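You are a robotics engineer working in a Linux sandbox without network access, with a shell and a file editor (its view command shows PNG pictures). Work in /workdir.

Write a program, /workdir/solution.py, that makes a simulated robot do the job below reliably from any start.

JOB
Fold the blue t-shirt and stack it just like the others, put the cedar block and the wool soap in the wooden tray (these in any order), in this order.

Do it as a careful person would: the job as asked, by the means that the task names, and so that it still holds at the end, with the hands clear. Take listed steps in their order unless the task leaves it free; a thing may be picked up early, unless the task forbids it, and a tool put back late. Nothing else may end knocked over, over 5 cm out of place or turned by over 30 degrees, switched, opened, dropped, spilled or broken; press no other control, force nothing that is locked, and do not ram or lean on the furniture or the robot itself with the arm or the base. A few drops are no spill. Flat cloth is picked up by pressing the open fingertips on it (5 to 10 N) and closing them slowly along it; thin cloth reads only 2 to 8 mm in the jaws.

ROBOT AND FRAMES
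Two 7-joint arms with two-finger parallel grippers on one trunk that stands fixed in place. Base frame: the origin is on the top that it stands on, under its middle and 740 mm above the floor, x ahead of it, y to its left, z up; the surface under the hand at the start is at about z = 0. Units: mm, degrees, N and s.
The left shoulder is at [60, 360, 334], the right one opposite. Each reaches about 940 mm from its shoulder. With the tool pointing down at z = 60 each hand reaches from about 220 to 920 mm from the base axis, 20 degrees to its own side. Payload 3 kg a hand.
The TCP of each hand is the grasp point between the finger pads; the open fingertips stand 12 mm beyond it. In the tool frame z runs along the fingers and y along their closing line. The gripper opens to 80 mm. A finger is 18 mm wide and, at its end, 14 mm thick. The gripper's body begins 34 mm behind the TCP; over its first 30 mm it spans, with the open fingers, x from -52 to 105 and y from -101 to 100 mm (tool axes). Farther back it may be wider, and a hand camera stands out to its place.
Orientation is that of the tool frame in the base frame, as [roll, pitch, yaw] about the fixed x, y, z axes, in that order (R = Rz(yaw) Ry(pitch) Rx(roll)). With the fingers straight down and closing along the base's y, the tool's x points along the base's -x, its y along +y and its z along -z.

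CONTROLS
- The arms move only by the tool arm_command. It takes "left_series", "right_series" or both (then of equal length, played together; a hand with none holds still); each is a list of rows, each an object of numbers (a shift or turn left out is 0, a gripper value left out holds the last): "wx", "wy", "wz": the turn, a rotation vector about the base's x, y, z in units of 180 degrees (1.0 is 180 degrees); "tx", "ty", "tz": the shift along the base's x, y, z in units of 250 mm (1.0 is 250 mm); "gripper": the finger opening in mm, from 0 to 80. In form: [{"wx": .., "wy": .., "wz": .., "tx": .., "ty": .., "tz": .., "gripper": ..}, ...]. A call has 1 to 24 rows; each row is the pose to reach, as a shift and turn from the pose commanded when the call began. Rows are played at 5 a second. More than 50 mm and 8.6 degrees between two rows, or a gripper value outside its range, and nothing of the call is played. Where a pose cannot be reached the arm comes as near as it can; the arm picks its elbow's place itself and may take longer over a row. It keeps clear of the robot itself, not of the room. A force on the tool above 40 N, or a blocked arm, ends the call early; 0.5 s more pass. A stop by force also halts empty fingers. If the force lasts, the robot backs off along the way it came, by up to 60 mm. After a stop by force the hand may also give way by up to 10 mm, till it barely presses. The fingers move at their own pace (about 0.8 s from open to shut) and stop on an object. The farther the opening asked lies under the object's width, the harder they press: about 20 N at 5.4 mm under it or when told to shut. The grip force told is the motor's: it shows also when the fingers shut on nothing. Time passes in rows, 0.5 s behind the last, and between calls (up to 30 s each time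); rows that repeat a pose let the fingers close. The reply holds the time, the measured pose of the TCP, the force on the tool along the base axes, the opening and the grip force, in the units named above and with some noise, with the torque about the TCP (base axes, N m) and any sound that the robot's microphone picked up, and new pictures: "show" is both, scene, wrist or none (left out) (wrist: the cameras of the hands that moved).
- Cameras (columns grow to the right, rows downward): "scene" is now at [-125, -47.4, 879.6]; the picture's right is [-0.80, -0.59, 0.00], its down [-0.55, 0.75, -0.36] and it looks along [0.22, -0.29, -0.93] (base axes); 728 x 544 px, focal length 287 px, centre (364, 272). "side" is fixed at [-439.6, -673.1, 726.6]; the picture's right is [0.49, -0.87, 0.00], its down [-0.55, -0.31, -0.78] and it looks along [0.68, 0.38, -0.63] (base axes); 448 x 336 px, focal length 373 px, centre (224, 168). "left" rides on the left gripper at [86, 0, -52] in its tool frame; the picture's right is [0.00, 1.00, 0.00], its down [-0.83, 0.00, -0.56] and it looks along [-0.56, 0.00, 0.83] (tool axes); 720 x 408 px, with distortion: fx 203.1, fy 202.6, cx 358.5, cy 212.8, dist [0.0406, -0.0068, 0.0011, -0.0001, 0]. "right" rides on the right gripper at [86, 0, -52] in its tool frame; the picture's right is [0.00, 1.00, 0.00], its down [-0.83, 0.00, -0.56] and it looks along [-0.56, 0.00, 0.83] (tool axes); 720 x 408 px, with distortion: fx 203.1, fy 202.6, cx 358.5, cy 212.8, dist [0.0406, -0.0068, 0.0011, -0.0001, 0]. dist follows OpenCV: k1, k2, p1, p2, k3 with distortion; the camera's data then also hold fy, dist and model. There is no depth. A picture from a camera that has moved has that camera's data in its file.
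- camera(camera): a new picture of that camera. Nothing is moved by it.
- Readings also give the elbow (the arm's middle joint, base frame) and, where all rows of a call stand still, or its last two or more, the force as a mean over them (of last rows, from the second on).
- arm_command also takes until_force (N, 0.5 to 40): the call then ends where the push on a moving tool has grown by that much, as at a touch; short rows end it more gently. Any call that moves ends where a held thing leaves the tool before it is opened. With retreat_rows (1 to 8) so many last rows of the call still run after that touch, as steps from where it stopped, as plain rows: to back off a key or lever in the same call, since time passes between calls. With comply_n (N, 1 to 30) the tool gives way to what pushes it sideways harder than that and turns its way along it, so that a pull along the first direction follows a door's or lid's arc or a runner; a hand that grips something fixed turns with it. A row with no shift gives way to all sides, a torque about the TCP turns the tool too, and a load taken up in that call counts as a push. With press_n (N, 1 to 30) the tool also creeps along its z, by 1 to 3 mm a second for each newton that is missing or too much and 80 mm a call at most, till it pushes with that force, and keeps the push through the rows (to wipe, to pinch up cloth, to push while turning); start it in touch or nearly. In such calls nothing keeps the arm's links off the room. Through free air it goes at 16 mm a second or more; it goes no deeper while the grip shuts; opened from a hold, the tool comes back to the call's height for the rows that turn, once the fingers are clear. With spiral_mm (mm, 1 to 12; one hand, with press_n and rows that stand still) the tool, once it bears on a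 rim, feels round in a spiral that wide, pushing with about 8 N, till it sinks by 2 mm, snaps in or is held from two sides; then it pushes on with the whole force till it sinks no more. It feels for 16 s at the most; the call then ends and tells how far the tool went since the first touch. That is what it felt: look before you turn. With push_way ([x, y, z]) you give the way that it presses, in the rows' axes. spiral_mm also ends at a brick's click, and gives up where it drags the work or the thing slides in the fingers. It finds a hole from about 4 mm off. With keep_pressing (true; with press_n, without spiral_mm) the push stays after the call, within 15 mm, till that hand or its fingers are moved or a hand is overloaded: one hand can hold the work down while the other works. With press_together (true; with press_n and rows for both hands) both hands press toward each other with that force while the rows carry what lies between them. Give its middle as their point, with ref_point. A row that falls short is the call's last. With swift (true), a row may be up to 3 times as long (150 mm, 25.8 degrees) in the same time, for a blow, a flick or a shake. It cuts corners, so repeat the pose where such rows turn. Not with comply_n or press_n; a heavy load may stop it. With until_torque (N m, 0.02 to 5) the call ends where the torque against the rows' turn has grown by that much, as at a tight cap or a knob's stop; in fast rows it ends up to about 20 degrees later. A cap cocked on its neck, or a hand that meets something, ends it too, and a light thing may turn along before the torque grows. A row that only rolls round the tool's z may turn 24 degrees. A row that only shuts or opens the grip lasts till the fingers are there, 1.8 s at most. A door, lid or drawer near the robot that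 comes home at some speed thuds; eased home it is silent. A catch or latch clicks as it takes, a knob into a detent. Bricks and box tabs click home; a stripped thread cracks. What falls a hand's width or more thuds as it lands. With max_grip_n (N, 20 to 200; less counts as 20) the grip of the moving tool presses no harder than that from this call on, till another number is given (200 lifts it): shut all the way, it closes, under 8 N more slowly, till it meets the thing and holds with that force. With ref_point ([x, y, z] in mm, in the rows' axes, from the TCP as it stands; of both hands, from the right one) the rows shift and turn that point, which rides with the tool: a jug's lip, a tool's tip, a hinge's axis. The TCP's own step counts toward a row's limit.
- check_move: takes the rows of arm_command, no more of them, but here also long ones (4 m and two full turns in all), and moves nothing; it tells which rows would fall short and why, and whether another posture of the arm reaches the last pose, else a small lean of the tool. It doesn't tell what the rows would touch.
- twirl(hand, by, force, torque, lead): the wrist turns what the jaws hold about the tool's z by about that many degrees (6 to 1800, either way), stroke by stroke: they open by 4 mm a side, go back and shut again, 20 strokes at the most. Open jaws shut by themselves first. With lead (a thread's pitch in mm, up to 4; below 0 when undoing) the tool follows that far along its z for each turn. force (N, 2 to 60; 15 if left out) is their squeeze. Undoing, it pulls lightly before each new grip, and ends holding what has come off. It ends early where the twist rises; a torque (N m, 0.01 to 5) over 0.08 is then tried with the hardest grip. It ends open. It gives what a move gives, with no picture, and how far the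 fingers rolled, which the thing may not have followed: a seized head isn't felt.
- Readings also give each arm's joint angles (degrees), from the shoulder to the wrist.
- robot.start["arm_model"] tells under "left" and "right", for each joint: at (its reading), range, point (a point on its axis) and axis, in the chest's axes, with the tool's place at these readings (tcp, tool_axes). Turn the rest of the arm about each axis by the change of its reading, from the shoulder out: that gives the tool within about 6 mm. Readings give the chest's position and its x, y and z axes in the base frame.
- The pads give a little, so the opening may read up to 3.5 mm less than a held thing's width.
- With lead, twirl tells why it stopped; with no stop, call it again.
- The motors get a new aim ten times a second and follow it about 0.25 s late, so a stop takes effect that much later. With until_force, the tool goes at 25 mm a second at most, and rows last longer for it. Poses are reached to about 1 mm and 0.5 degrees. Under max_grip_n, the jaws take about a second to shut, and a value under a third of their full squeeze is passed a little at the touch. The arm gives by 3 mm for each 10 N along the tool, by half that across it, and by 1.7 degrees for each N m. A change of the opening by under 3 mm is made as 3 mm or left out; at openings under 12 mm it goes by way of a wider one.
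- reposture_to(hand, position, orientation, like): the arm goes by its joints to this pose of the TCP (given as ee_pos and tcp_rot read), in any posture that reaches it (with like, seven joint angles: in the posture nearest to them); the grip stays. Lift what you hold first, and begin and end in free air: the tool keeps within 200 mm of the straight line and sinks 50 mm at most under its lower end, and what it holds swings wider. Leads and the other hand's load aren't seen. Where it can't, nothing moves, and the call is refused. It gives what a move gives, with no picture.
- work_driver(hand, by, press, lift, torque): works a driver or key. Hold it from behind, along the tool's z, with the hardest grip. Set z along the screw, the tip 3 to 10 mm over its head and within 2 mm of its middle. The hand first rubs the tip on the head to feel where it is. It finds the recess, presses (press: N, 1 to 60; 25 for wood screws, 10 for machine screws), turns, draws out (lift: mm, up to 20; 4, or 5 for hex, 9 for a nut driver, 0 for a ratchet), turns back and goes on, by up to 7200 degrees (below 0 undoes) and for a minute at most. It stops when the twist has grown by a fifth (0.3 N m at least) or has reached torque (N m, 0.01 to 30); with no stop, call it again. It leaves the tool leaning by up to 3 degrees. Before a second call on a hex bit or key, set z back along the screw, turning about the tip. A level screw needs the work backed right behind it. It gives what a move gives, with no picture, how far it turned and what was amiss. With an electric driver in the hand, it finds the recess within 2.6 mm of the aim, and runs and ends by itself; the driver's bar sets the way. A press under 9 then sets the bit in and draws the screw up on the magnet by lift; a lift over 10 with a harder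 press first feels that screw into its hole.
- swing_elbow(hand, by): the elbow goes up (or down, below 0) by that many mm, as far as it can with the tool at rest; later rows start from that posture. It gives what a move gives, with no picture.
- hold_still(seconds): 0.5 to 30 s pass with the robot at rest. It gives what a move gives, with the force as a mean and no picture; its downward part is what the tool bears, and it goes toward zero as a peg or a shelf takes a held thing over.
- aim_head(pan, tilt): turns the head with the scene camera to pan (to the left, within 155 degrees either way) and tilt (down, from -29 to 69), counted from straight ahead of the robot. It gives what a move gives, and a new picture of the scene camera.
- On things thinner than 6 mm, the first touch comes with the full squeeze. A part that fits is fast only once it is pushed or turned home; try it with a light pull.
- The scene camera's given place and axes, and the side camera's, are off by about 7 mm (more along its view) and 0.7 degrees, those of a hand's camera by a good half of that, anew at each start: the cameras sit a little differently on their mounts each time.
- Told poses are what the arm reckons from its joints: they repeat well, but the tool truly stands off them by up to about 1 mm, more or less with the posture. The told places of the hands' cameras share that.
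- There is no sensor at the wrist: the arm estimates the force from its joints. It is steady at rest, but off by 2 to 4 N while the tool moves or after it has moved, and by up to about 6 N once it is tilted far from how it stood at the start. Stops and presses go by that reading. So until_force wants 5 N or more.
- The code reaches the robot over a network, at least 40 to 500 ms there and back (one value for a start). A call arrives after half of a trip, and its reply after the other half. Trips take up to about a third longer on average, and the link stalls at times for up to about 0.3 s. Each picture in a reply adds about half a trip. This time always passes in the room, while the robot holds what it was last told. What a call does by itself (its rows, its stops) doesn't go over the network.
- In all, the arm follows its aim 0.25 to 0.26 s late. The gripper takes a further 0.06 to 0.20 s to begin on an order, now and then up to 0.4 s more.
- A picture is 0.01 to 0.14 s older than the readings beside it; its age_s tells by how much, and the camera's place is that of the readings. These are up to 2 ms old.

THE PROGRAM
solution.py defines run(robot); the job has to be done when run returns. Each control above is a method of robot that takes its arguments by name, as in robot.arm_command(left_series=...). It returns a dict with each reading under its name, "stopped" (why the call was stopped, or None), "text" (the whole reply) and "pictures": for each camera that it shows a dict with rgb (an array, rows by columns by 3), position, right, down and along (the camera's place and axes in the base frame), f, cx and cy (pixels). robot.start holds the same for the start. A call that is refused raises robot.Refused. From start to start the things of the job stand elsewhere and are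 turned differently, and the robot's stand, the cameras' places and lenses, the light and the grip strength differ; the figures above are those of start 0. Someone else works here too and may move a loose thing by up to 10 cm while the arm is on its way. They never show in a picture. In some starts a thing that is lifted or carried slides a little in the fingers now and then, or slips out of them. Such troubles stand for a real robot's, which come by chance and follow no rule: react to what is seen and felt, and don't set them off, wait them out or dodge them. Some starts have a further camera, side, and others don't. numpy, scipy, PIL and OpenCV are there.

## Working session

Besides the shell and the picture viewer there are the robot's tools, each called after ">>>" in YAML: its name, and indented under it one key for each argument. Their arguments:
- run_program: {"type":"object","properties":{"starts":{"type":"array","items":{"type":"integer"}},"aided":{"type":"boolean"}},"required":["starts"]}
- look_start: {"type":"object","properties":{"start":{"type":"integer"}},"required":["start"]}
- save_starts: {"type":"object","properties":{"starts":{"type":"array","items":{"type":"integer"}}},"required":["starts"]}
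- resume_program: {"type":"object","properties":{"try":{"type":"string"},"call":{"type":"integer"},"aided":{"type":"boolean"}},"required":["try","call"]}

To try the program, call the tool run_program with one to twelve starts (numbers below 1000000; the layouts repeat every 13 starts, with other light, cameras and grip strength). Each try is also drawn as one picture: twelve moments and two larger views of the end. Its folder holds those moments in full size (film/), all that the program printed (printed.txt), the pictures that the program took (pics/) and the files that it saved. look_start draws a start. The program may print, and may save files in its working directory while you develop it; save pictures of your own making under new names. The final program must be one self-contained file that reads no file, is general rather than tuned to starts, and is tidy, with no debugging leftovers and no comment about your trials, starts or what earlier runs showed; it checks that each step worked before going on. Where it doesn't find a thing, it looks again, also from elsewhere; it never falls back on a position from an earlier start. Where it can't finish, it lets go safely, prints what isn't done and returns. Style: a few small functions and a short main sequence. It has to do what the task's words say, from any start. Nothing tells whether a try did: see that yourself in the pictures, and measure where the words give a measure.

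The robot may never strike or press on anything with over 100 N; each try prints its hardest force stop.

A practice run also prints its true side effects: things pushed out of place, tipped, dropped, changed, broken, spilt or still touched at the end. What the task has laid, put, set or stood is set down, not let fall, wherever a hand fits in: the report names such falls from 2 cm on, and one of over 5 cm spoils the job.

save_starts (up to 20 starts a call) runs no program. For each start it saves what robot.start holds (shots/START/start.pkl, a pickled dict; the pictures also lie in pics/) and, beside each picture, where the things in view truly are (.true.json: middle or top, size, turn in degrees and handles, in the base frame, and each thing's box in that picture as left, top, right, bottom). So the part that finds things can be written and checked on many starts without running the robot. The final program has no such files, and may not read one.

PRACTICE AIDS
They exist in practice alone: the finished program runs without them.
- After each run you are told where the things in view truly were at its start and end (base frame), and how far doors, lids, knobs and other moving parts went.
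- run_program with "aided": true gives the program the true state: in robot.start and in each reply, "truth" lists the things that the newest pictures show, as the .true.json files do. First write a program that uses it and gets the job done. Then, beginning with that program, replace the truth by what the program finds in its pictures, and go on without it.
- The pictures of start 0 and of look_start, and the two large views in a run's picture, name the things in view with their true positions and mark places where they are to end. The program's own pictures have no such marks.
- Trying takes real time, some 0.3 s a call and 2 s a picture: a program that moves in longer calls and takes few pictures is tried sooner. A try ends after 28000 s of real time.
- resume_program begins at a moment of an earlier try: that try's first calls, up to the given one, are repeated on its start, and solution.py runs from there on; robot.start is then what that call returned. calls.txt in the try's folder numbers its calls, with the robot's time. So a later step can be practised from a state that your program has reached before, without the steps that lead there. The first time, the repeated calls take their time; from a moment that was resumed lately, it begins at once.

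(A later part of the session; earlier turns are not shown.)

```bash
cd /workdir && ls . src dev runs | head -120 && cat dev/build.sh && cat src/x_all.py && cat src/z_debug.py && wc -l src/*
```

```text
.:
__pycache__
dev
pics
runs
shots
solution.py
src
start0

dev:
base.py
big.py
build.sh
e1.py
e2.py
ed.py
errs.sh
fit.py
geo.py
k2.py
kin.py
looks.py
mont.py
sh.py
t1.py
t2.py
t3.py
tv.py

runs:
002_start1
003_start5
004_start5
005_start5
005_start9
006_start2
006_start5
006_start9
007_start1
007_start2
007_start5
008_start2
008_start5
008_start7
008_start9
009_start9
010_start9
011_start9
012_start9
013_start9
014_start20
014_start21
014_start22
014_start23
014_start24
014_start25
014_start26
014_start27
014_start28
014_start29
014_start30
014_start31
015_start20
015_start21
015_start22
015_start23
015_start24
015_start25
016_start32
016_start33
016_start34
016_start35
016_start36
016_start37
016_start38
016_start39
017_start40
017_start41
017_start42
017_start43
017_start44
017_start45
018_start46
018_start47
018_start48
018_start49
018_start50
018_start51
019_start52
019_start53
019_start54
019_start55
019_start56
019_start57
020_start58
020_start59
020_start60
020_start61
020_start62
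020_start63
021_start61
022_start61
023_start61

src:
a_core.py
b_unfold.py
c_fold.py
d_tray.py
e_things.py
f_main.py
x_all.py
x_gather.py
x_half.py
x_sleeve.py
x_try1.py
z_debug.py
#!/bin/bash
cd /workdir && cat src/[a-w]_*.py src/$1.py src/z_debug.py > solution.py && python3 -m py_compile solution.py

TRACED = "pinch scoop drag_out trail spread fold_fit loosen draw_sleeve fold_side fold_in_half fold see_tray extent slide_tray stack things_in pick carry"


# ---- development only
import pickle as _pickle, traceback as _tb, time as _time
_log = open("log.txt", "w")
_print = print
def print(*a):
    _log.write(" ".join(str(x) for x in a) + "\n"); _log.flush()
np.set_printoptions(precision=1, suppress=True, legacy="1.25", linewidth=200)
def _i(v): return np.round(v).astype(int).tolist()
_S = dict(call=0, look=0, pts=[], depth=0)
def _fmt(v):
    if isinstance(v, (Arms, View)): return ""
    if isinstance(v, np.ndarray): return str(_i(v)) if v.size <= 6 else "arr"
    if isinstance(v, (float, np.floating)): return "%.3g" % v if abs(v) < 100 else "%.0f" % v
    if isinstance(v, (tuple, list)): return "(" + ",".join(_fmt(x) for x in v[:8]) + ")"
    if isinstance(v, dict): return "pic" if "rgb" in v else "{" + ",".join("%s:%s" % (k, _fmt(x)) for k, x in v.items()) + "}"
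    if isinstance(v, Rotation): return "R"
    if hasattr(v, "__dict__") and not callable(v):
        return type(v).__name__ + "<" + " ".join("%s=%s" % (k, _fmt(x)) for k, x in v.__dict__.items() if _fmt(x) not in ("", "arr")) + ">"
    return getattr(v, "__name__", str(v))
class _Proxy:
    def __init__(s, robot): s._r = robot; s.start = robot.start; s.Refused = robot.Refused
    def __getattr__(s, name):
        f = getattr(s._r, name)
        def call(**kw):
            _S["call"] += 1
            try: r = f(**kw)
            except Exception as e:
                print("    #%d %s REFUSED %s" % (_S["call"], name, str(e)[:200])); raise
            if name == "camera":
                t = r.get("truth")
                if isinstance(t, dict): t = t.get("things", t)
                _S["look"] += 1
                _pickle.dump(dict(pic=r["pictures"][kw["camera"]], truth=t, time=r.get("time"), notes=dict(pts=_S["pts"])), open("look%02d.pkl" % _S["look"], "wb"))
                _S["pts"] = []
                print("LOOK", _S["look"], "#%d" % _S["call"], [(_i(x["own_corners"]), _i(x["neck"]), x["top_z"]) for x in t or [] if "blue" in x["name"]])
            elif "left_ee_pos" in r:
                hands = [h for h in HANDS if h + "_series" in kw or kw.get("hand") == h]
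                print("    #%d %.0f" % (_S["call"], r["time"]), "" if name == "arm_command" else name, "STOP(%s)" % r["stopped"][:110] if r.get("stopped") else "",
                      *["%s %s w%.1f f%s" % (h[0], _i(r[h + "_ee_pos"]), r[h + "_grip_width"], _i(r[h + "_ft_force"])) + (" ODD %s" % _i(r[h + "_joint angles"]) if abs(r[h + "_joint angles"][2]) > 70 else "") for h in hands])
            return r
        return call
_play = Arms.play
def _dplay(self, paths, **options):
    ok = _play(self, paths, **options)
    if not ok and not ("until_force" in options and self.reading["stopped"]):
        print("    SHORT want", [_i(p[-1][0]) for p in paths.values()], [_i(self.reading[h + "_joint angles"]) for h in paths])
    return ok
Arms.play = _dplay
def _trace(f):
    def g(*a, **k):
        if f.__name__ in ("pinch", "scoop"): _S["pts"] += [np.array(v[0][:2]) for v in a[1].values()]
        print(">", f.__name__, *[_fmt(x) for x in a], _fmt(k) if k else "")
        t = _time.process_time()
        try: r = f(*a, **k)
        except Trouble as e:
            print("< TROUBLE", f.__name__, e); raise
        if r is not None: print("<", f.__name__, _fmt(r))
        return r
    g.__name__ = f.__name__
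    return g
for _n in TRACED.split():
    if _n in globals(): globals()[_n] = _trace(globals()[_n])
_run = run
def run(robot):
    try: _run(_Proxy(robot))
    except Exception: print(_tb.format_exc())
_li = Layout.__init__
def _dli(self, *a, **k):
    _li(self, *a, **k)
    print("  layout", _fmt(self.frame), "len %.0f" % self.length, "widths", _i(self.widths[::3]), "print", self.shirt.print_area, "sleeves", _i(self.sleeve(1)), _i(self.sleeve(-1)))
Layout.__init__ = _dli
  317 src/a_core.py
  203 src/b_unfold.py
  130 src/c_fold.py
  114 src/d_tray.py
   95 src/e_things.py
   42 src/f_main.py
    2 src/x_all.py
   14 src/x_gather.py
   14 src/x_half.py
   24 src/x_sleeve.py
   45 src/x_try1.py
   73 src/z_debug.py
 1073 total
```

```bash
cd /workdir && cat src/a_core.py src/b_unfold.py
```

```text
"""Folds the blue t-shirt, stacks it on the pile, then puts the block and the soap in the tray."""
import contextlib
import math

import cv2
import numpy as np
from scipy.spatial.transform import Rotation

HANDS = ("left", "right")
SIDE = {"left": 1, "right": -1}
TABLE = (-50, 740, -830, 560)       # x and y limits of the table top
BASES = {"left": (60, 360), "right": (60, -360)}
X_MAX = 643                         # farthest TCP at which the gripper's body clears the back wall
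PINCH_Z = 14                        # TCP height at which the fingertips press on flat cloth


class Trouble(Exception):
    """A step did not work."""


# ---------------------------------------------------------------- geometry

def length(vector):
    return np.linalg.norm(vector, axis=-1)


def unit(vector):
    return np.asarray(vector, float) / max(length(vector), 1e-9)


def heading(vector):
    return math.degrees(math.atan2(vector[1], vector[0]))


def toward(degrees):
    return np.array([math.cos(math.radians(degrees)), math.sin(math.radians(degrees))])


def across(vector):
    return np.array([-vector[1], vector[0]])


def nearest_turn(yaw, wanted, period=180):
    return wanted + (yaw - wanted + period / 2) % period - period / 2


def down(yaw=0.0, lean=0.0, roll=0.0):
    """Fingers down, closing across `yaw`; they lean toward `yaw`, and roll to its left."""
    return Rotation.from_euler("ZXY", [yaw, roll, 180 - lean], degrees=True)


def reaches(hand, spots):
    far = length(np.asarray(spots) - BASES[hand])
    x, y = np.moveaxis(spots, -1, 0)
    return (far > 275) & (far < 790) & (x > 140) & (x < X_MAX + 25) & (np.abs(y) < 650)


class Frame:
    """A place and a direction on the table."""

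    def __init__(self, centre, yaw):
        self.centre, self.yaw = np.asarray(centre, float), yaw
        self.axes = np.array([toward(yaw), toward(yaw + 90)])

    def world(self, points):
        return self.centre + np.asarray(points, float) @ self.axes

    def local(self, points):
        return (points - self.centre) @ self.axes.T


# ---------------------------------------------------------------- arms

class Arms:
    """Moves the hands through poses given in the base frame."""

    def __init__(self, robot):
        self.robot = robot
        self.reading = robot.start
        self.aim = {hand: self.pose(hand) for hand in HANDS}

    def call(self, control, **arguments):
        try:
            return getattr(self.robot, control)(**arguments)
        except self.robot.Refused as refusal:
            raise Trouble(str(refusal))

    def pose(self, hand):
        turn = Rotation.from_euler("xyz", self.reading[hand + "_tcp_rot"], degrees=True)
        return np.array(self.reading[hand + "_ee_pos"], float), turn

    def at(self, hand):
        return self.aim[hand][0].copy()

    def width(self, hand):
        return self.reading[hand + "_grip_width"]

    def row(self, hand, place, turn, grip):
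        shift = (np.asarray(place, float) - self.aim[hand][0]) / 250
        spin = (turn * self.aim[hand][1].inv()).as_rotvec() / math.pi
        row = dict(zip(("tx", "ty", "tz", "wx", "wy", "wz"), map(float, [*shift, *spin])))
        return row if grip is None else dict(row, gripper=float(grip))

    def play(self, paths, **options):
        """Plays equally long lists of (place, turn, grip); tells whether they ran to their end."""
        for first in range(0, len(next(iter(paths.values()))), 24):
            parts = {hand: path[first:first + 24] for hand, path in paths.items()}
            series = {hand + "_series": [self.row(hand, *pose) for pose in part]
                      for hand, part in parts.items()}
            self.reading = self.call("arm_command", **series, **options)
            arrived = not self.reading["stopped"]
            for hand, part in parts.items():
                place, turn = self.pose(hand)
                arrived &= bool(length(place - part[-1][0]) < 10 and (turn * part[-1][1].inv()).magnitude() < 0.08)
            for hand, part in parts.items():
                self.aim[hand] = (np.array(part[-1][0], float), part[-1][1]) if arrived else self.pose(hand)
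            if not arrived:
                return False
        return True

    def move(self, ways, step=45, **options):
        """Goes straight from waypoint to waypoint; each is (place[, turn[, grip]])."""
        paths = {hand: [] for hand in ways}
        now = {hand: self.aim[hand] for hand in ways}
        for goals in zip(*ways.values()):
            legs = {}
            for hand, goal in zip(ways, goals):
                place, turn, grip = (*goal, None, None)[:3]
                turn = now[hand][1] if turn is None else turn
                legs[hand] = (np.asarray(place, float) - now[hand][0],
                              (turn * now[hand][1].inv()).as_rotvec(), grip)
            count = max(max(length(shift) / step, length(spin) / 0.14) for shift, spin, _ in legs.values())
            count = max(1, math.ceil(count))
            for hand, (shift, spin, grip) in legs.items():
                place, turn = now[hand]
                paths[hand] += [(place + shift * part, Rotation.from_rotvec(spin * part) * turn, grip)
                                for part in np.arange(1, count + 1) / count]
                now[hand] = paths[hand][-1][:2]
        return self.play(paths, **options)

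    def go(self, ways, step=45, **options):
        if not self.move(ways, step, **options):
            raise Trouble("a move was cut short: %s" % (self.reading["stopped"] or "out of reach"))

    def grip(self, hands, opening):
        self.move({hand: [(self.at(hand), None, opening)] for hand in hands})

    def travel(self, hand, place, yaw=0, lean=0):
        """Goes by the joints to a pose in free air, and arrives with the elbow up."""
        bearing = heading(np.subtract(place[:2], BASES[hand]))
        like = [-SIDE[hand] * bearing, 0, 0, 140, 0, 45, SIDE[hand] * (yaw - bearing)]
        self.reading = self.call("reposture_to", hand=hand, position=[float(value) for value in place], like=like,
                                 orientation=down(yaw, lean).as_euler("xyz", degrees=True).tolist())
        self.aim[hand] = self.pose(hand)

    def park(self, *hands):
        """Raises the hands and brings each to its own side."""
        rises = {}
        for hand in hands:
            x, y, z = self.at(hand)
            x = max(x, BASES[hand][0] + math.sqrt(max(320 ** 2 - (y - BASES[hand][1]) ** 2, 0)))
            if z < 150:
                rises[hand] = [([x, y, z + 10],), ([x, y, 160],)]
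        if rises:
            self.move(rises)
        for hand in hands:
            home = np.array([430, 480 * SIDE[hand], 300])
            if self.at(hand)[1] * SIDE[hand] > 560:
                self.move({hand: [(home,)]})
            elif length(self.at(hand) - home) < 5:
                continue
            self.travel(hand, home)

    def clear(self):
        """Lowers whatever the hands hold, lets it go and parks them."""
        ways = {hand: [([*self.at(hand)[:2], 60],)] for hand in HANDS
                if 0.6 < self.width(hand) < 12 and self.at(hand)[2] > 70}
        if ways:
            self.move(ways, step=30)
        self.move({hand: [(self.at(hand), None, min(self.width(hand) + 20, 80))] for hand in HANDS})
        self.park(*HANDS)

    def look(self, hand, place, lean):
        """A picture from the hand's camera, which looks straight down at a lean of -34."""
        if self.width(hand) < 75:
            self.grip([hand], 80)
        self.travel(hand, place, 0, lean)
        return self.call("camera", camera=hand)["pictures"][hand]


# ---------------------------------------------------------------- seeing

def project(picture, points):
    offset = points - picture["position"]
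    depth = np.maximum(offset @ picture["along"], 1e-3)
    x, y = offset @ picture["right"] / depth, offset @ picture["down"] / depth
    k1, k2, p1, p2, k3 = picture.get("dist", [0] * 5)
    r2 = np.minimum(x * x + y * y, 6)
    scale = 1 + k1 * r2 + k2 * r2 ** 2 + k3 * r2 ** 3
    u = x * scale + 2 * p1 * x * y + p2 * (r2 + 2 * x * x)
    v = y * scale + p1 * (r2 + 2 * y * y) + 2 * p2 * x * y
    return u * picture["f"] + picture["cx"], v * picture.get("fy", picture["f"]) + picture["cy"]


def disc(radius):
    return cv2.getStructuringElement(cv2.MORPH_ELLIPSE, (2 * int(radius) + 1,) * 2)


def around(centre, reach):
    return centre[0] - reach, centre[0] + reach, centre[1] - reach, centre[1] + reach


def sample(picture, area, z, cell):
    """The points of a grid on the level plane at height z, and the picture's colours there."""
    x, y = np.meshgrid(np.arange(area[0], area[1], cell), np.arange(area[2], area[3], cell), indexing="ij")
    u, v = project(picture, np.dstack([x, y, np.full_like(x, z)]))
    smooth = cv2.GaussianBlur(picture["rgb"].astype(np.float32), (0, 0), 0.7)
    return np.dstack([x, y]), cv2.remap(smooth, u.astype(np.float32), v.astype(np.float32), cv2.INTER_LINEAR)


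def table_colour(picture):
    xy, rgb = sample(picture, TABLE, 0, 8.0)
    red, green, blue = np.moveaxis(rgb, 2, 0)
    near = length(xy - picture["position"][:2]) < picture["position"][2] + 80
    wood = near & (red > 1.25 * blue) & (green > 1.1 * blue) & (red > 60)
    if wood.sum() < 50:
        raise Trouble("the table is not in sight")
    return np.median(rgb[wood], axis=0)


class View:
    """A picture laid onto the level plane at height z, its colours relative to the table's."""

    def __init__(self, picture, z, area=TABLE, cell=2.0):
        self.cell, self.origin = cell, np.array([area[0], area[2]], float)
        self.xy, rgb = sample(picture, area, z, cell)
        self.red, self.green, self.blue = np.moveaxis(rgb / table_colour(picture) + 0.02, 2, 0)

    def pixels(self, points):
        return np.round((np.asarray(points) - self.origin) / self.cell)[..., ::-1].astype(np.int32)

    def draw(self, *outlines):
        mask = np.zeros(self.red.shape, np.uint8)
        for outline in outlines:
            cv2.fillPoly(mask, [self.pixels(outline)], 1)
        return mask > 0

    def patch(self, mask, least):
        """The outline of the largest patch in the mask, or None if that is under `least` mm2."""
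        contours, _ = cv2.findContours(mask.astype(np.uint8), cv2.RETR_EXTERNAL, cv2.CHAIN_APPROX_NONE)
        largest = max(contours, key=cv2.contourArea, default=None)
        if largest is None or cv2.contourArea(largest) * self.cell ** 2 < least:
            return None
        return largest[:, 0, ::-1] * self.cell + self.origin

    def match(self, weight, size, depth, margin, yaws):
        """The rectangle in which `weight`, to `depth` from its edge, most exceeds that in a margin round it."""
        reach = math.ceil((length(size) / 2 + margin) / self.cell)
        grid = np.dstack(np.mgrid[-reach:reach + 1, -reach:reach + 1]) * self.cell
        centres = self.xy[reach:-reach, reach:-reach].reshape(-1, 2)
        found = []
        for yaw in yaws:
            beyond = (np.abs(Frame((0, 0), yaw).local(grid)) - np.array(size) / 2).max(axis=2)
            inner, outer = (np.clip(np.minimum(beyond - low, high - beyond) / self.cell + 0.5, 0, 1)
                            for low, high in ((-depth, 0), (0, margin)))
            kernel = inner / inner.sum() - outer / outer.sum()
            response = cv2.matchTemplate(weight.astype(np.float32), kernel.astype(np.float32), cv2.TM_CCORR)
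            found.append((response.max(), Frame(centres[response.argmax()], yaw)))
        return max(found, key=lambda pair: pair[0])

    def is_blue(self):
        return (self.blue > 1.6 * self.green) & (self.blue > 2 * self.red) & (self.green > 0.95 * self.red)

    def is_cloth(self):
        return self.blue > 1.6 * self.red

    def is_white(self):
        return (self.blue > 1.27 * self.red) & (self.green > 0.75) & (self.green < 1.6 * self.red)

    def is_cedar(self):
        return np.clip((0.9 - self.green / self.red) / 0.18, 0, 1) * (self.blue < 0.8 * self.red) * (self.red > 0.5)

    def is_label(self):
        pale = (self.blue > 1.15 * self.red) & (self.blue > 0.95)
        return cv2.morphologyEx(pale.astype(np.uint8), cv2.MORPH_CLOSE, disc(5 / self.cell)) > 0

    def dark_lines(self):
        """How much darker than its surroundings the wood is."""
        wood = 1 - cv2.dilate(self.is_cloth().astype(np.float32), disc(4 / self.cell))
        shade, blur = np.log(self.red), lambda image: cv2.GaussianBlur(image, (0, 0), 8 / self.cell)
        return np.clip(blur(shade * wood) / (blur(wood) + 1e-6) - shade, -0.1, 0.1) * wood

    def with_print(self, cloth):
        """The cloth together with the white print on it."""
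        cloth = cv2.morphologyEx(cloth.astype(np.uint8), cv2.MORPH_OPEN, disc(1))
        closed = cv2.morphologyEx(cloth, cv2.MORPH_CLOSE, disc(16 / self.cell)) > 0
        return (cloth > 0) | closed & (self.blue > 1.27 * self.red)


class Shirt:
    """A shirt as seen from above."""

    def __init__(self, view, outline):
        self.view, self.outline = view, outline
        self.mask = view.draw(outline)
        self.points = view.xy[self.mask]
        self.centre = self.points.mean(axis=0)
        inner = cv2.erode(self.mask.astype(np.uint8), disc(6 / view.cell)) > 0
        self.printed = view.xy[inner & view.is_white()]
        self.print_area = len(self.printed) * view.cell ** 2

    def farthest_from(self, point):
        return self.outline[np.argmax(length(self.outline - point))]

    def inside(self, tip, radius=42):
        """A spot to pinch, a little way in from a tip of the outline."""
        return self.points[length(self.points - tip) < radius].mean(axis=0)


def see_shirt(arms, first=(510, 0, 420), z=5):
    """Finds the blue shirt with the left hand's camera."""
    arms.park("right", "left")
    for place in (first, (330, 0, 450), (450, 250, 450), (450, -200, 450)):
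        view = View(arms.look("left", place, -22), z)
        outline = view.patch(view.with_print(view.is_blue()), 8000)
        if outline is not None:
            arms.park("left")
            return Shirt(view, outline)
    raise Trouble("the blue shirt is not in sight")


# ---------------------------------------------------------------- holding cloth

def holding(arms, hands):
    return all(arms.width(hand) > 0.6 for hand in hands)


def abreast(middle, span, z, yaw=0, roll=0):
    """Poses of both hands side by side across `yaw`, their cameras outward."""
    return {hand: ([*Frame(middle, yaw).world((0, SIDE[hand] * span / 2)), z],
                   down(yaw - 90 * SIDE[hand], 6 * (span < 200), roll * SIDE[hand])) for hand in HANDS}


def together(*stages):
    return {hand: [stage[hand] for stage in stages] for hand in HANDS}


def pinch(arms, spots, opening=46, heights=(PINCH_Z,)):
    """Presses the open fingertips on the cloth and shuts them; spots: hand -> (xy, turn)."""
    arms.go({hand: [([*xy, heights[0] + 110], turn, opening), ([*xy, heights[0] + 35],)]
             for hand, (xy, turn) in spots.items()})
    for z in heights:
        arms.move({hand: [([*xy, z], None, opening)] * 2 for hand, (xy, _) in spots.items()}, step=14)
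        arms.grip(spots, 0)
        if holding(arms, spots):
            return
        arms.move({hand: [(arms.at(hand) + [0, 0, 10], None, opening)] * 4 for hand in spots})
    raise Trouble("the fingers shut on nothing")


def scoop(arms, spots, z=PINCH_Z - 0.5, opening=42):
    """One finger pins the cloth, the other sweeps its edge in; spots: hand -> (xy, turn, outward)."""
    def pose(hand, gap, rise=0):
        xy, turn, outward = spots[hand]
        x, y = xy + outward * ((gap + 3) / 2 - deeper)
        return [min(x, X_MAX), y, z - deeper / 6 + rise], turn, gap

    for deeper in (0, 7, 14):
        for hand in spots:
            arms.go({hand: [pose(hand, opening + deeper, 35 if deeper else 130)]})
        arms.go({hand: [pose(hand, opening + deeper, 35)] for hand in spots})
        arms.move({hand: [pose(hand, opening + deeper)] * 2 for hand in spots}, step=14)
        arms.play({hand: [pose(hand, gap) for gap in np.linspace(opening + deeper, 0, 7)[1:]] for hand in spots})
        spots = {hand: spot for hand, spot in spots.items() if not holding(arms, [hand])}
        if not spots:
            return
    raise Trouble("the fingers missed the cloth's edge")


def let_go(arms, ways, sweep=30, opening=18):
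    """Opens a little and draws each hand off along its way, which lays the pinched edge flat."""
    steps = ((3, 0, 10), (8, 0, opening - 4), (sweep, 0, opening - 4), (sweep, 34, opening - 4))
    arms.move({hand: [(np.minimum(arms.at(hand) + [*(way * far), up], [X_MAX, np.inf, np.inf]), None,
                       min(arms.width(hand) + gap, 80)) for far, up, gap in steps]
               for hand, way in ways.items()}, step=20)


def check_hold(arms, hands=HANDS):
    if not holding(arms, hands):
        raise Trouble("the shirt slipped out")


# ---------------------------------------------------------------- opening the shirt out

# Half of a t-shirt's outline as (across, up from the hem): hem, armpit, sleeve, shoulder, collar.
HALF_SHIRT = np.array([(0, 0), (160, 0), (160, 262), (196, 258), (238, 340), (140, 398), (48, 445), (0, 432)], float)
SHIRT = np.vstack([HALF_SHIRT, HALF_SHIRT[-2:0:-1] * (-1, 1)])


def trail(arms, hand, side):
    """Hangs the shirt from the hand and draws it out across the table; gives where the held spot ends."""
    x, y, z = arms.at(hand)
    arms.go({hand: [([max(x, 260), y, max(z, 260)],), ([420, -110 * side, 560], down())]})
    low = 12 + 4 * min(arms.width(hand), 12)
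    arms.go({hand: [([420, -110 * side, 480],), ([420, 240 * side, 60 + low],), ([420, 280 * side, low],)]})
    check_hold(arms, [hand])
    let_go(arms, {hand: np.array([0, side])})
    return [np.array([420, 300 * side])]


def drag_out(arms, hand, spot, yaw, side, **how):
    pinch(arms, {hand: (spot, down(nearest_turn(yaw, -30 * SIDE[hand])))}, **how)
    return trail(arms, hand, side)


def spread(arms, spots, widest, drop):
    """Lifts the shirt by two spots, pulls it taut and lays it down away from the robot; gives where they end."""
    right, left = sorted(spots, key=lambda spot: spot[1])
    middle, span, yaw = (left + right) / 2, length(left - right), heading(left - right) - 90
    pinch(arms, {hand: (place[:2], turn) for hand, (place, turn) in abreast(middle, span, 0, yaw).items()})
    top, span = drop + 50, min(span - 15, widest - 40)
    arms.move(together(abreast(middle, span, 120, yaw), abreast((400, 0), span, top)))
    if holding(arms, HANDS) and not arms.move(together(abreast((400, 0), widest, top)), until_force=6):
        widest = length(arms.at("left") - arms.at("right")) - 14
    for hand, other in (HANDS, HANDS[::-1]):
        if holding(arms, [hand]) and not holding(arms, [other]):
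            arms.park(other)
            return trail(arms, hand, SIDE[hand])
    start = (625 - drop, 0)
    arms.go(together(abreast((400, 0), widest, top), abreast(start, widest, top), abreast(start, widest, top)))
    check_hold(arms)
    arms.go(together(abreast(start, widest, drop), abreast((555, 0), widest, 65), abreast((600, 0), widest, 20)),
            step=35)
    let_go(arms, dict.fromkeys(HANDS, np.array([1, 0])))
    return [np.array([620, side * widest / 2]) for side in (1, -1)]


def fold_fit(shirt, held):
    """Finds by which two points a t-shirt that lies like this was held, and where its outline then is."""
    middle, span = np.mean(held, axis=0), length(held[0] - held[1])
    ring = np.vstack([SHIRT, SHIRT[:1]])
    along = np.r_[0, np.cumsum(length(np.diff(ring, axis=0)))]
    stops = np.union1d(along[:-1], np.arange(0, along[-1], 35))
    holds = np.c_[np.interp(stops, along, ring[:, 0]), np.interp(stops, along, ring[:, 1])]
    behind = shirt.view.xy[..., 0] < middle[0] + 10
    best = (0, None, None)
    for a in holds[holds[:, 0] >= 0]:
        for b in holds[np.abs(length(holds - a) - span - 20) < 65]:
            for sign in (1, -1):
                flat = (SHIRT - (a + b) / 2) @ np.c_[across(unit(b - a)), unit(b - a) * sign]
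                mask = shirt.view.draw(middle + flat, middle + flat * (-1, 1)) & behind
                score = (mask & shirt.mask).sum() / (mask | shirt.mask).sum()
                if score > best[0]:
                    best = (score, middle + np.c_[-np.abs(flat[:, 0]), flat[:, 1]], np.array([a, b]))
    return best


def spot_near(shirt, guess, outward):
    """A spot to pinch at the tip of the outline that lies near `guess` and points outward."""
    offset = shirt.outline - guess
    return shirt.inside(shirt.outline[np.argmax(offset @ unit(outward) - length(offset) ** 2 / 160)])


def free_tip(shirt, start):
    """A tip of the outline that is pointed, within reach and far from `start`."""
    tips = shirt.outline[::2]
    bulk = np.array([(length(shirt.points[::4] - tip) < 60).sum() for tip in tips]) * 4 * shirt.view.cell ** 2
    near = reaches("left", tips) | reaches("right", tips)
    return tips[np.argmax(length(tips - start) - bulk / 40 + 1000 * near)]


def can_spread(spots):
    right, left = sorted(spots, key=lambda spot: spot[1])
    return length(left - right) > 240 and left[1] - right[1] > 120 and reaches("left", left) and reaches("right", right)


def pull_further(arms, shirt, held):
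    """One pull toward the shirt lying flat: by a diagonal, by the sleeves, then by the hem."""
    score, outline, holds = fold_fit(shirt, held) if len(held) == 2 else (0, None, None)
    if score > 0.7:
        sleeves = [spot_near(shirt, outline[tip], outline[tip] - outline[pit]) for tip, pit in ((4, 2), (10, 12))]
        hem = [spot_near(shirt, outline[tip], unit(outline[tip] - outline[0]) + unit(outline[tip] - outline[pit]))
               for tip, pit in ((1, 2), (13, 12))]
        by_sleeves, by_hem = holds[:, 1].min() > 200, holds[:, 1].max() < 90
        if (by_sleeves or by_hem) and by_sleeves != (shirt.print_area > 3000):
            return drag_out(arms, "left", max(sleeves, key=lambda spot: spot[1]), 0, -1)
        if (by_sleeves or by_hem) and can_spread(hem):
            return spread(arms, hem, length(hem[0] - hem[1]) + 28, 435)
        if can_spread(sleeves):
            return spread(arms, sleeves, 462, 330)
    tip = free_tip(shirt, held[0] if len(held) == 1 else shirt.centre)
    ends = [tip, shirt.farthest_from(tip)]
    spots = [shirt.inside(end) for end in ends]
    if len(held) == 1 and length(ends[0] - ends[1]) > 440 and can_spread(spots):
        return spread(arms, spots, 482, 330)
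    hand = max(HANDS, key=lambda hand: (reaches(hand, tip), SIDE[hand] * (tip - shirt.centre)[1]))
    return drag_out(arms, hand, spots[0], heading(tip - spots[0]), SIDE[hand])


def loosen(arms, shirt):
    """Takes the top layer of a heap, so that the rest falls open."""
    shirt = see_shirt(arms, (min(shirt.centre[0] + 80, 500), max(shirt.centre[1], -200), 330), 30)
    hand = "left" if reaches("left", shirt.centre) else "right"
    return drag_out(arms, hand, shirt.centre, -60 * SIDE[hand], SIDE[hand], opening=70, heights=(72, 45, 16))


def open_out(arms):
    """Gets the shirt to lie flat and face down, its hem away from the robot."""
    shirt, held = see_shirt(arms, (380, -40, 420)), []
    for _ in range(16):
        try:
            heaped = not held and length(shirt.outline - shirt.centre).max() < 170
            held = loosen(arms, shirt) if heaped else pull_further(arms, shirt, held)
        except Trouble:
            arms.clear()
            held = []
        shirt = see_shirt(arms)
        if len(held) == 2 and Layout(shirt).is_flat():
            return shirt
    raise Trouble("the shirt could not be laid flat")
```

```bash
cd /workdir && cat src/c_fold.py src/d_tray.py
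```

```text
# ---------------------------------------------------------------- folding

FOLDED_WIDTH = 180
END_SPAN, END_HOLD = 138, 44        # how far apart the hands take the end of the band, and how far in
HEM_X, COLLAR_BEYOND = 627, 35      # where the hem lies for the last fold, and how far past it the collar goes


class Layout:
    """A shirt that lies lengthwise ahead of the robot; its frame is at the middle of the far end."""

    def __init__(self, shirt, stretch=(40, 200)):
        self.shirt, self.frame = shirt, Frame(shirt.centre, 0)
        for _ in range(3):
            u, v = self.frame.local(shirt.points).T
            end = np.median([u[np.abs(v - across_) < 5].max(initial=0) for across_ in range(-60, 61, 10)])
            rows = end - np.arange(*stretch, 10)
            bands = [v[np.abs(u - row) < 5] for row in rows]
            edges = np.array([(band.min(), band.max()) if band.size else (0, 0) for band in bands])
            slope, middle = np.polyfit(rows - end, edges.mean(axis=1), 1)
            self.frame = Frame(self.frame.world((end, middle)), self.frame.yaw + math.degrees(math.atan(slope)))
        self.widths = edges[:, 1] - edges[:, 0]
        self.outline = self.frame.local(shirt.outline)
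        self.length = -self.outline[:, 0].min()

    def sleeve(self, side):
        """The outermost point beside the chest."""
        upper = self.outline[self.outline[:, 0] < -0.5 * self.length]
        return upper[np.argmax(upper @ (-0.3, side))]

    def is_pleated(self, side):
        """Whether the shoulder on this side falls away more steeply than a flat one does."""
        return self.outline[np.abs(self.outline[:, 1] * side - 150) < 3, 0].min(initial=0) + self.length > 56

    def is_even(self, shortest, longest):
        """Whether it is a straight band of a folded shirt's width, with nothing sticking out."""
        return (shortest < self.length < longest and np.abs(self.widths - FOLDED_WIDTH).max() < 22
                and np.abs(self.outline[:, 1]).max() < np.median(self.widths) / 2 + 14)

    def shows_chest(self):
        """Whether the print lies on top and in the middle."""
        return self.shirt.print_area > 2500 and abs(self.frame.local(self.shirt.printed)[:, 1].mean()) < 18

    def is_flat(self):
        return (self.shirt.print_area < 600 and self.length > 385 and abs(self.frame.yaw) < 15
                and 290 < self.widths.min() and self.widths.max() < 345)


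def arc(start, end, count):
    """Points on a low arch from start to end."""
    rise = 0.4 * length(np.subtract(end, start)[:2])
    return [start + np.subtract(end, start) * (1 - math.cos(angle)) / 2 + [0, 0, rise * math.sin(angle)]
            for angle in np.linspace(0, math.pi, count + 1)[1:]]


def fold_over(arms, ends, z, count):
    """Carries what the hands hold over an arch to these places."""
    paths = {hand: [(place, arms.aim[hand][1], None) for place in arc(arms.at(hand), [*end, z], count)]
             for hand, end in ends.items()}
    if not arms.play(paths):
        raise Trouble("a fold was cut short")
    check_hold(arms, ends)


def draw_sleeve(arms, flat, hand):
    """Draws a sleeve out from under the body by its upper corner."""
    frame, mirror = flat.frame, np.array([1, SIDE[hand]])
    tip = flat.sleeve(SIDE[hand]) * mirror
    pad = np.array([tip[0] + 8, max(tip[1] - 22, 150)])
    scoop(arms, {hand: (frame.world(pad * mirror), down(frame.yaw), frame.axes[1] * SIDE[hand])}, opening=36)
    goal = frame.world(np.array([113 - flat.length, 226]) * mirror)
    arms.go({hand: [(arms.at(hand) + [0, 0, 14],), ([*goal, 30],), ([*goal, 17],)]}, step=12)
    let_go(arms, {hand: frame.axes[1] * SIDE[hand]}, sweep=20)


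def fold_side(arms, shirt, flat, near):
    """Folds one side in: its own hand takes the sleeve, the other the corner of the hem."""
    side, far = SIDE[near], HANDS[near == "left"]
    frame, mirror = flat.frame, np.array([1, side])
    outline = frame.local(shirt.outline) * mirror
    upper = outline[outline[:, 0] < -flat.length / 2]
    row = upper[np.argmax(upper @ (-0.3, 1)), 0] + 20
    pads = {hand: np.array([u, outline[np.abs(outline[:, 0] - u) < 6, 1].max() - 24])
            for hand, u in ((near, row), (far, -22))}
    outward = frame.axes[1] * side
    scoop(arms, {hand: (frame.world(pad * mirror), down(frame.yaw), outward) for hand, pad in pads.items()})
    fold_over(arms, {hand: frame.world((u, FOLDED_WIDTH + 7 - v) * mirror) for hand, (u, v) in pads.items()}, 24, 14)
    let_go(arms, dict.fromkeys(HANDS, -outward), opening=26)
    arms.park(far, near)


def take_end(arms, frame, u, outward, z):
    """Takes one end of a folded band with both hands; the inner fingers stand at u."""
    scoop(arms, {hand: (place[:2], turn, frame.axes[0] * outward) for hand, (place, turn)
                 in abreast(frame.world((u, 0)), END_SPAN, 0, frame.yaw).items()}, z, END_HOLD + 2)


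def fold_in_half(arms, band):
    """Draws the band in by its shoulders, to leave room at the wall, and lays them over onto the hem."""
    take_end(arms, band.frame, END_HOLD - band.length, -1, 15)
    frame = Frame(band.frame.world((min(HEM_X - band.frame.centre[0], 0), 0)), band.frame.yaw)
    arms.go(together(abreast(frame.world((END_HOLD - band.length, 0)), END_SPAN, 24, frame.yaw)), step=12)
    landing = abreast(frame.world((COLLAR_BEYOND - END_HOLD, 0)), END_SPAN, 0, frame.yaw)
    fold_over(arms, {hand: place[:2] for hand, (place, _) in landing.items()}, 36, 18)
    let_go(arms, dict.fromkeys(HANDS, frame.axes[0]), opening=26)


def see_packet(arms):
    return Layout(see_shirt(arms, (530, 0, 300), 20), (45, 180))


def fold(arms):
    """Leaves the shirt folded on the table, chest up, the collar away from the robot."""
    shirt = open_out(arms)
    for hand in HANDS:
        if Layout(shirt).is_pleated(SIDE[hand]):
            draw_sleeve(arms, Layout(shirt), hand)
            shirt = see_shirt(arms)
    flat = Layout(shirt)
    for hand in HANDS:
        fold_side(arms, shirt, flat, hand)
        shirt = see_shirt(arms)
    band = Layout(shirt, (40, 360))
    if not band.is_even(385, 460):
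        raise Trouble("the sides are not folded in evenly")
    fold_in_half(arms, band)
    packet = see_packet(arms)
    if not (packet.is_even(190, 240) and packet.shows_chest()):
        raise Trouble("the shirt is not folded neatly")


# ---------------------------------------------------------------- the tray and the pile

TRAY_INSIDE = np.array([258, 288])
TRAY_RIM, TRAY_FLOOR, PILE_TOP = 22, 6, 48
TRAY_LANE = 286                     # x at which the tray passes between the right arm's base and the shirt
TRAY_Y_MIN, HAND_Y_MIN = -630, -720  # how near to the side wall the tray is set, and the hand on it goes


def see_tray(arms, near):
    """Finds the tray by the cloth in it and by its rim; gives its frame and the picture."""
    for shift in ((60, 0), (100, 60), (160, 260), (300, 60)):
        arms.park("right")
        picture = arms.look("right", [*np.clip(np.add(near, shift), (0, -630), (500, 60)), 330], -26)
        view = View(picture, PILE_TOP, around(near, 175 + length(shift)))
        cloth = view.with_print(view.is_cloth())
        outline = view.patch(cloth & ~view.is_blue(), 20000)
        outline = view.patch(cloth, 20000) if outline is None else outline
        if outline is None:
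            continue
        view = View(picture, TRAY_RIM, around(outline.mean(axis=0), 265))
        lines = view.dark_lines()
        score, tray = max((view.match(lines, TRAY_INSIDE * scale, 5, 5, range(-15, 16))
                           for scale in np.arange(0.94, 1.04, 0.015)), key=lambda pair: pair[0])
        if score > 0.04:
            return tray, picture
    raise Trouble("the tray is not in sight")


def slide_tray(arms, tray, way):
    """Takes the tray by its far wall, beside the pile, and slides it through the frames of the way."""
    wall = TRAY_INSIDE[0] / 2 + 3
    hold = (wall, max(-92, *(HAND_Y_MIN - frame.world((wall, 0))[1] for frame in (tray, *way))))

    def pose(frame, z=TRAY_RIM + 2):
        return [*frame.world(hold), z], down(frame.yaw + 90)

    arms.travel("right", pose(tray, 200)[0], tray.yaw + 90)
    arms.go({"right": [(*pose(tray, 55), 30)]})
    if arms.move({"right": [pose(tray)]}, step=12, until_force=10):
        arms.grip(["right"], 0)
        if 1 < arms.width("right") < 10:
            arms.move({"right": [pose(stop) for stop in way]}, step=14)
    arms.grip(["right"], 24)
    arms.move({"right": [([*arms.at("right")[:2], 180],)]})


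def move_tray(arms, tray, goal):
    """Slides the tray along its lane till it is seen to stand at the goal."""
    for _ in range(4):
        lane = [(TRAY_LANE, np.clip(y, TRAY_Y_MIN, -170)) for y in (tray.centre[1], goal[1])]
        stops = [*lane, goal] if length(tray.centre - goal) > 110 else [goal]
        slide_tray(arms, tray, [Frame(stop, 0) for stop in stops])
        tray, picture = see_tray(arms, arms.at("right")[:2] + (-130, 90))
        if length(tray.centre - goal) < 14:
            return tray, picture
    raise Trouble("the tray could not be slid to its place")


def extent(picture, tray, z, kind):
    """The least and the greatest coordinates of the cloth of this kind in the tray."""
    view = View(picture, z, around(tray.centre, 172), 1.5)
    outline = view.patch(view.with_print(kind(view)), 15000)
    if outline is None:
        raise Trouble("no shirt lies in the tray")
    return np.percentile(tray.local(outline), (1.5, 98.5), axis=0)


def draw_onto(arms, packet, pile):
    """Draws the folded shirt by its fold up onto the pile, whose frame is at its middle."""
    start = Frame(packet.frame.world((-packet.length, 0)), packet.frame.yaw)
    take_end(arms, start, 30, -1, 18)
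    end = 41 - (packet.length + 8) / 2
    stages = [abreast(pile.world((u, 0)), END_SPAN, PILE_TOP + z, pile.yaw, roll)
              for u, z, roll in ((120, 60, 0), (20, 60, -5), (end + 26, 45, -12), (end, 26, -12))]
    arms.go(together(abreast(start.world((15, 0)), END_SPAN, 75, start.yaw), *stages), step=15)
    check_hold(arms)
    let_go(arms, dict.fromkeys(HANDS, -pile.axes[0]), opening=34)
    arms.park("left", "right")


def stack(arms, tray, picture):
    """Stacks the folded shirt that lies behind the tray; tells whether its edges meet the pile's."""
    try:
        pile = extent(picture, tray, PILE_TOP - 8, View.is_cloth)
        draw_onto(arms, see_packet(arms), Frame(tray.world(pile.mean(axis=0)), tray.yaw))
        tray, picture = see_tray(arms, tray.centre)
        return np.abs(extent(picture, tray, PILE_TOP + 20, View.is_blue) - pile).max() < 18
    except Trouble:
        arms.clear()
        return False


def lift_off(arms, tray):
    """Hangs the shirt from the left hand, clear of the tray."""
    spot = see_shirt(arms, (380, 0, 420), PILE_TOP).centre
    floor = PILE_TOP * (np.abs(tray.local(spot)) < TRAY_INSIDE / 2 + 25).all()
    pinch(arms, {"left": (spot, down(-50))}, 70, (floor + 30, floor + PINCH_Z))
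    arms.go({"left": [([max(spot[0], 280), spot[1], 380],), ([430, 330, 560], down())]})


def stack_in_tray(arms, home):
    """Slides the tray up to the folded shirt, stacks the shirt, and slides the tray back."""
    packet = see_packet(arms)
    x, y = packet.frame.world((-packet.length, 0))
    tray, picture = move_tray(arms, see_tray(arms, home)[0], (min(x - 175, TRAY_LANE), np.clip(y, -10, 10) - 36))
    try:
        if stack(arms, tray, picture):
            return True
        lift_off(arms, tray)
        return False
    finally:
        move_tray(arms, see_tray(arms, tray.centre)[0], home)
```

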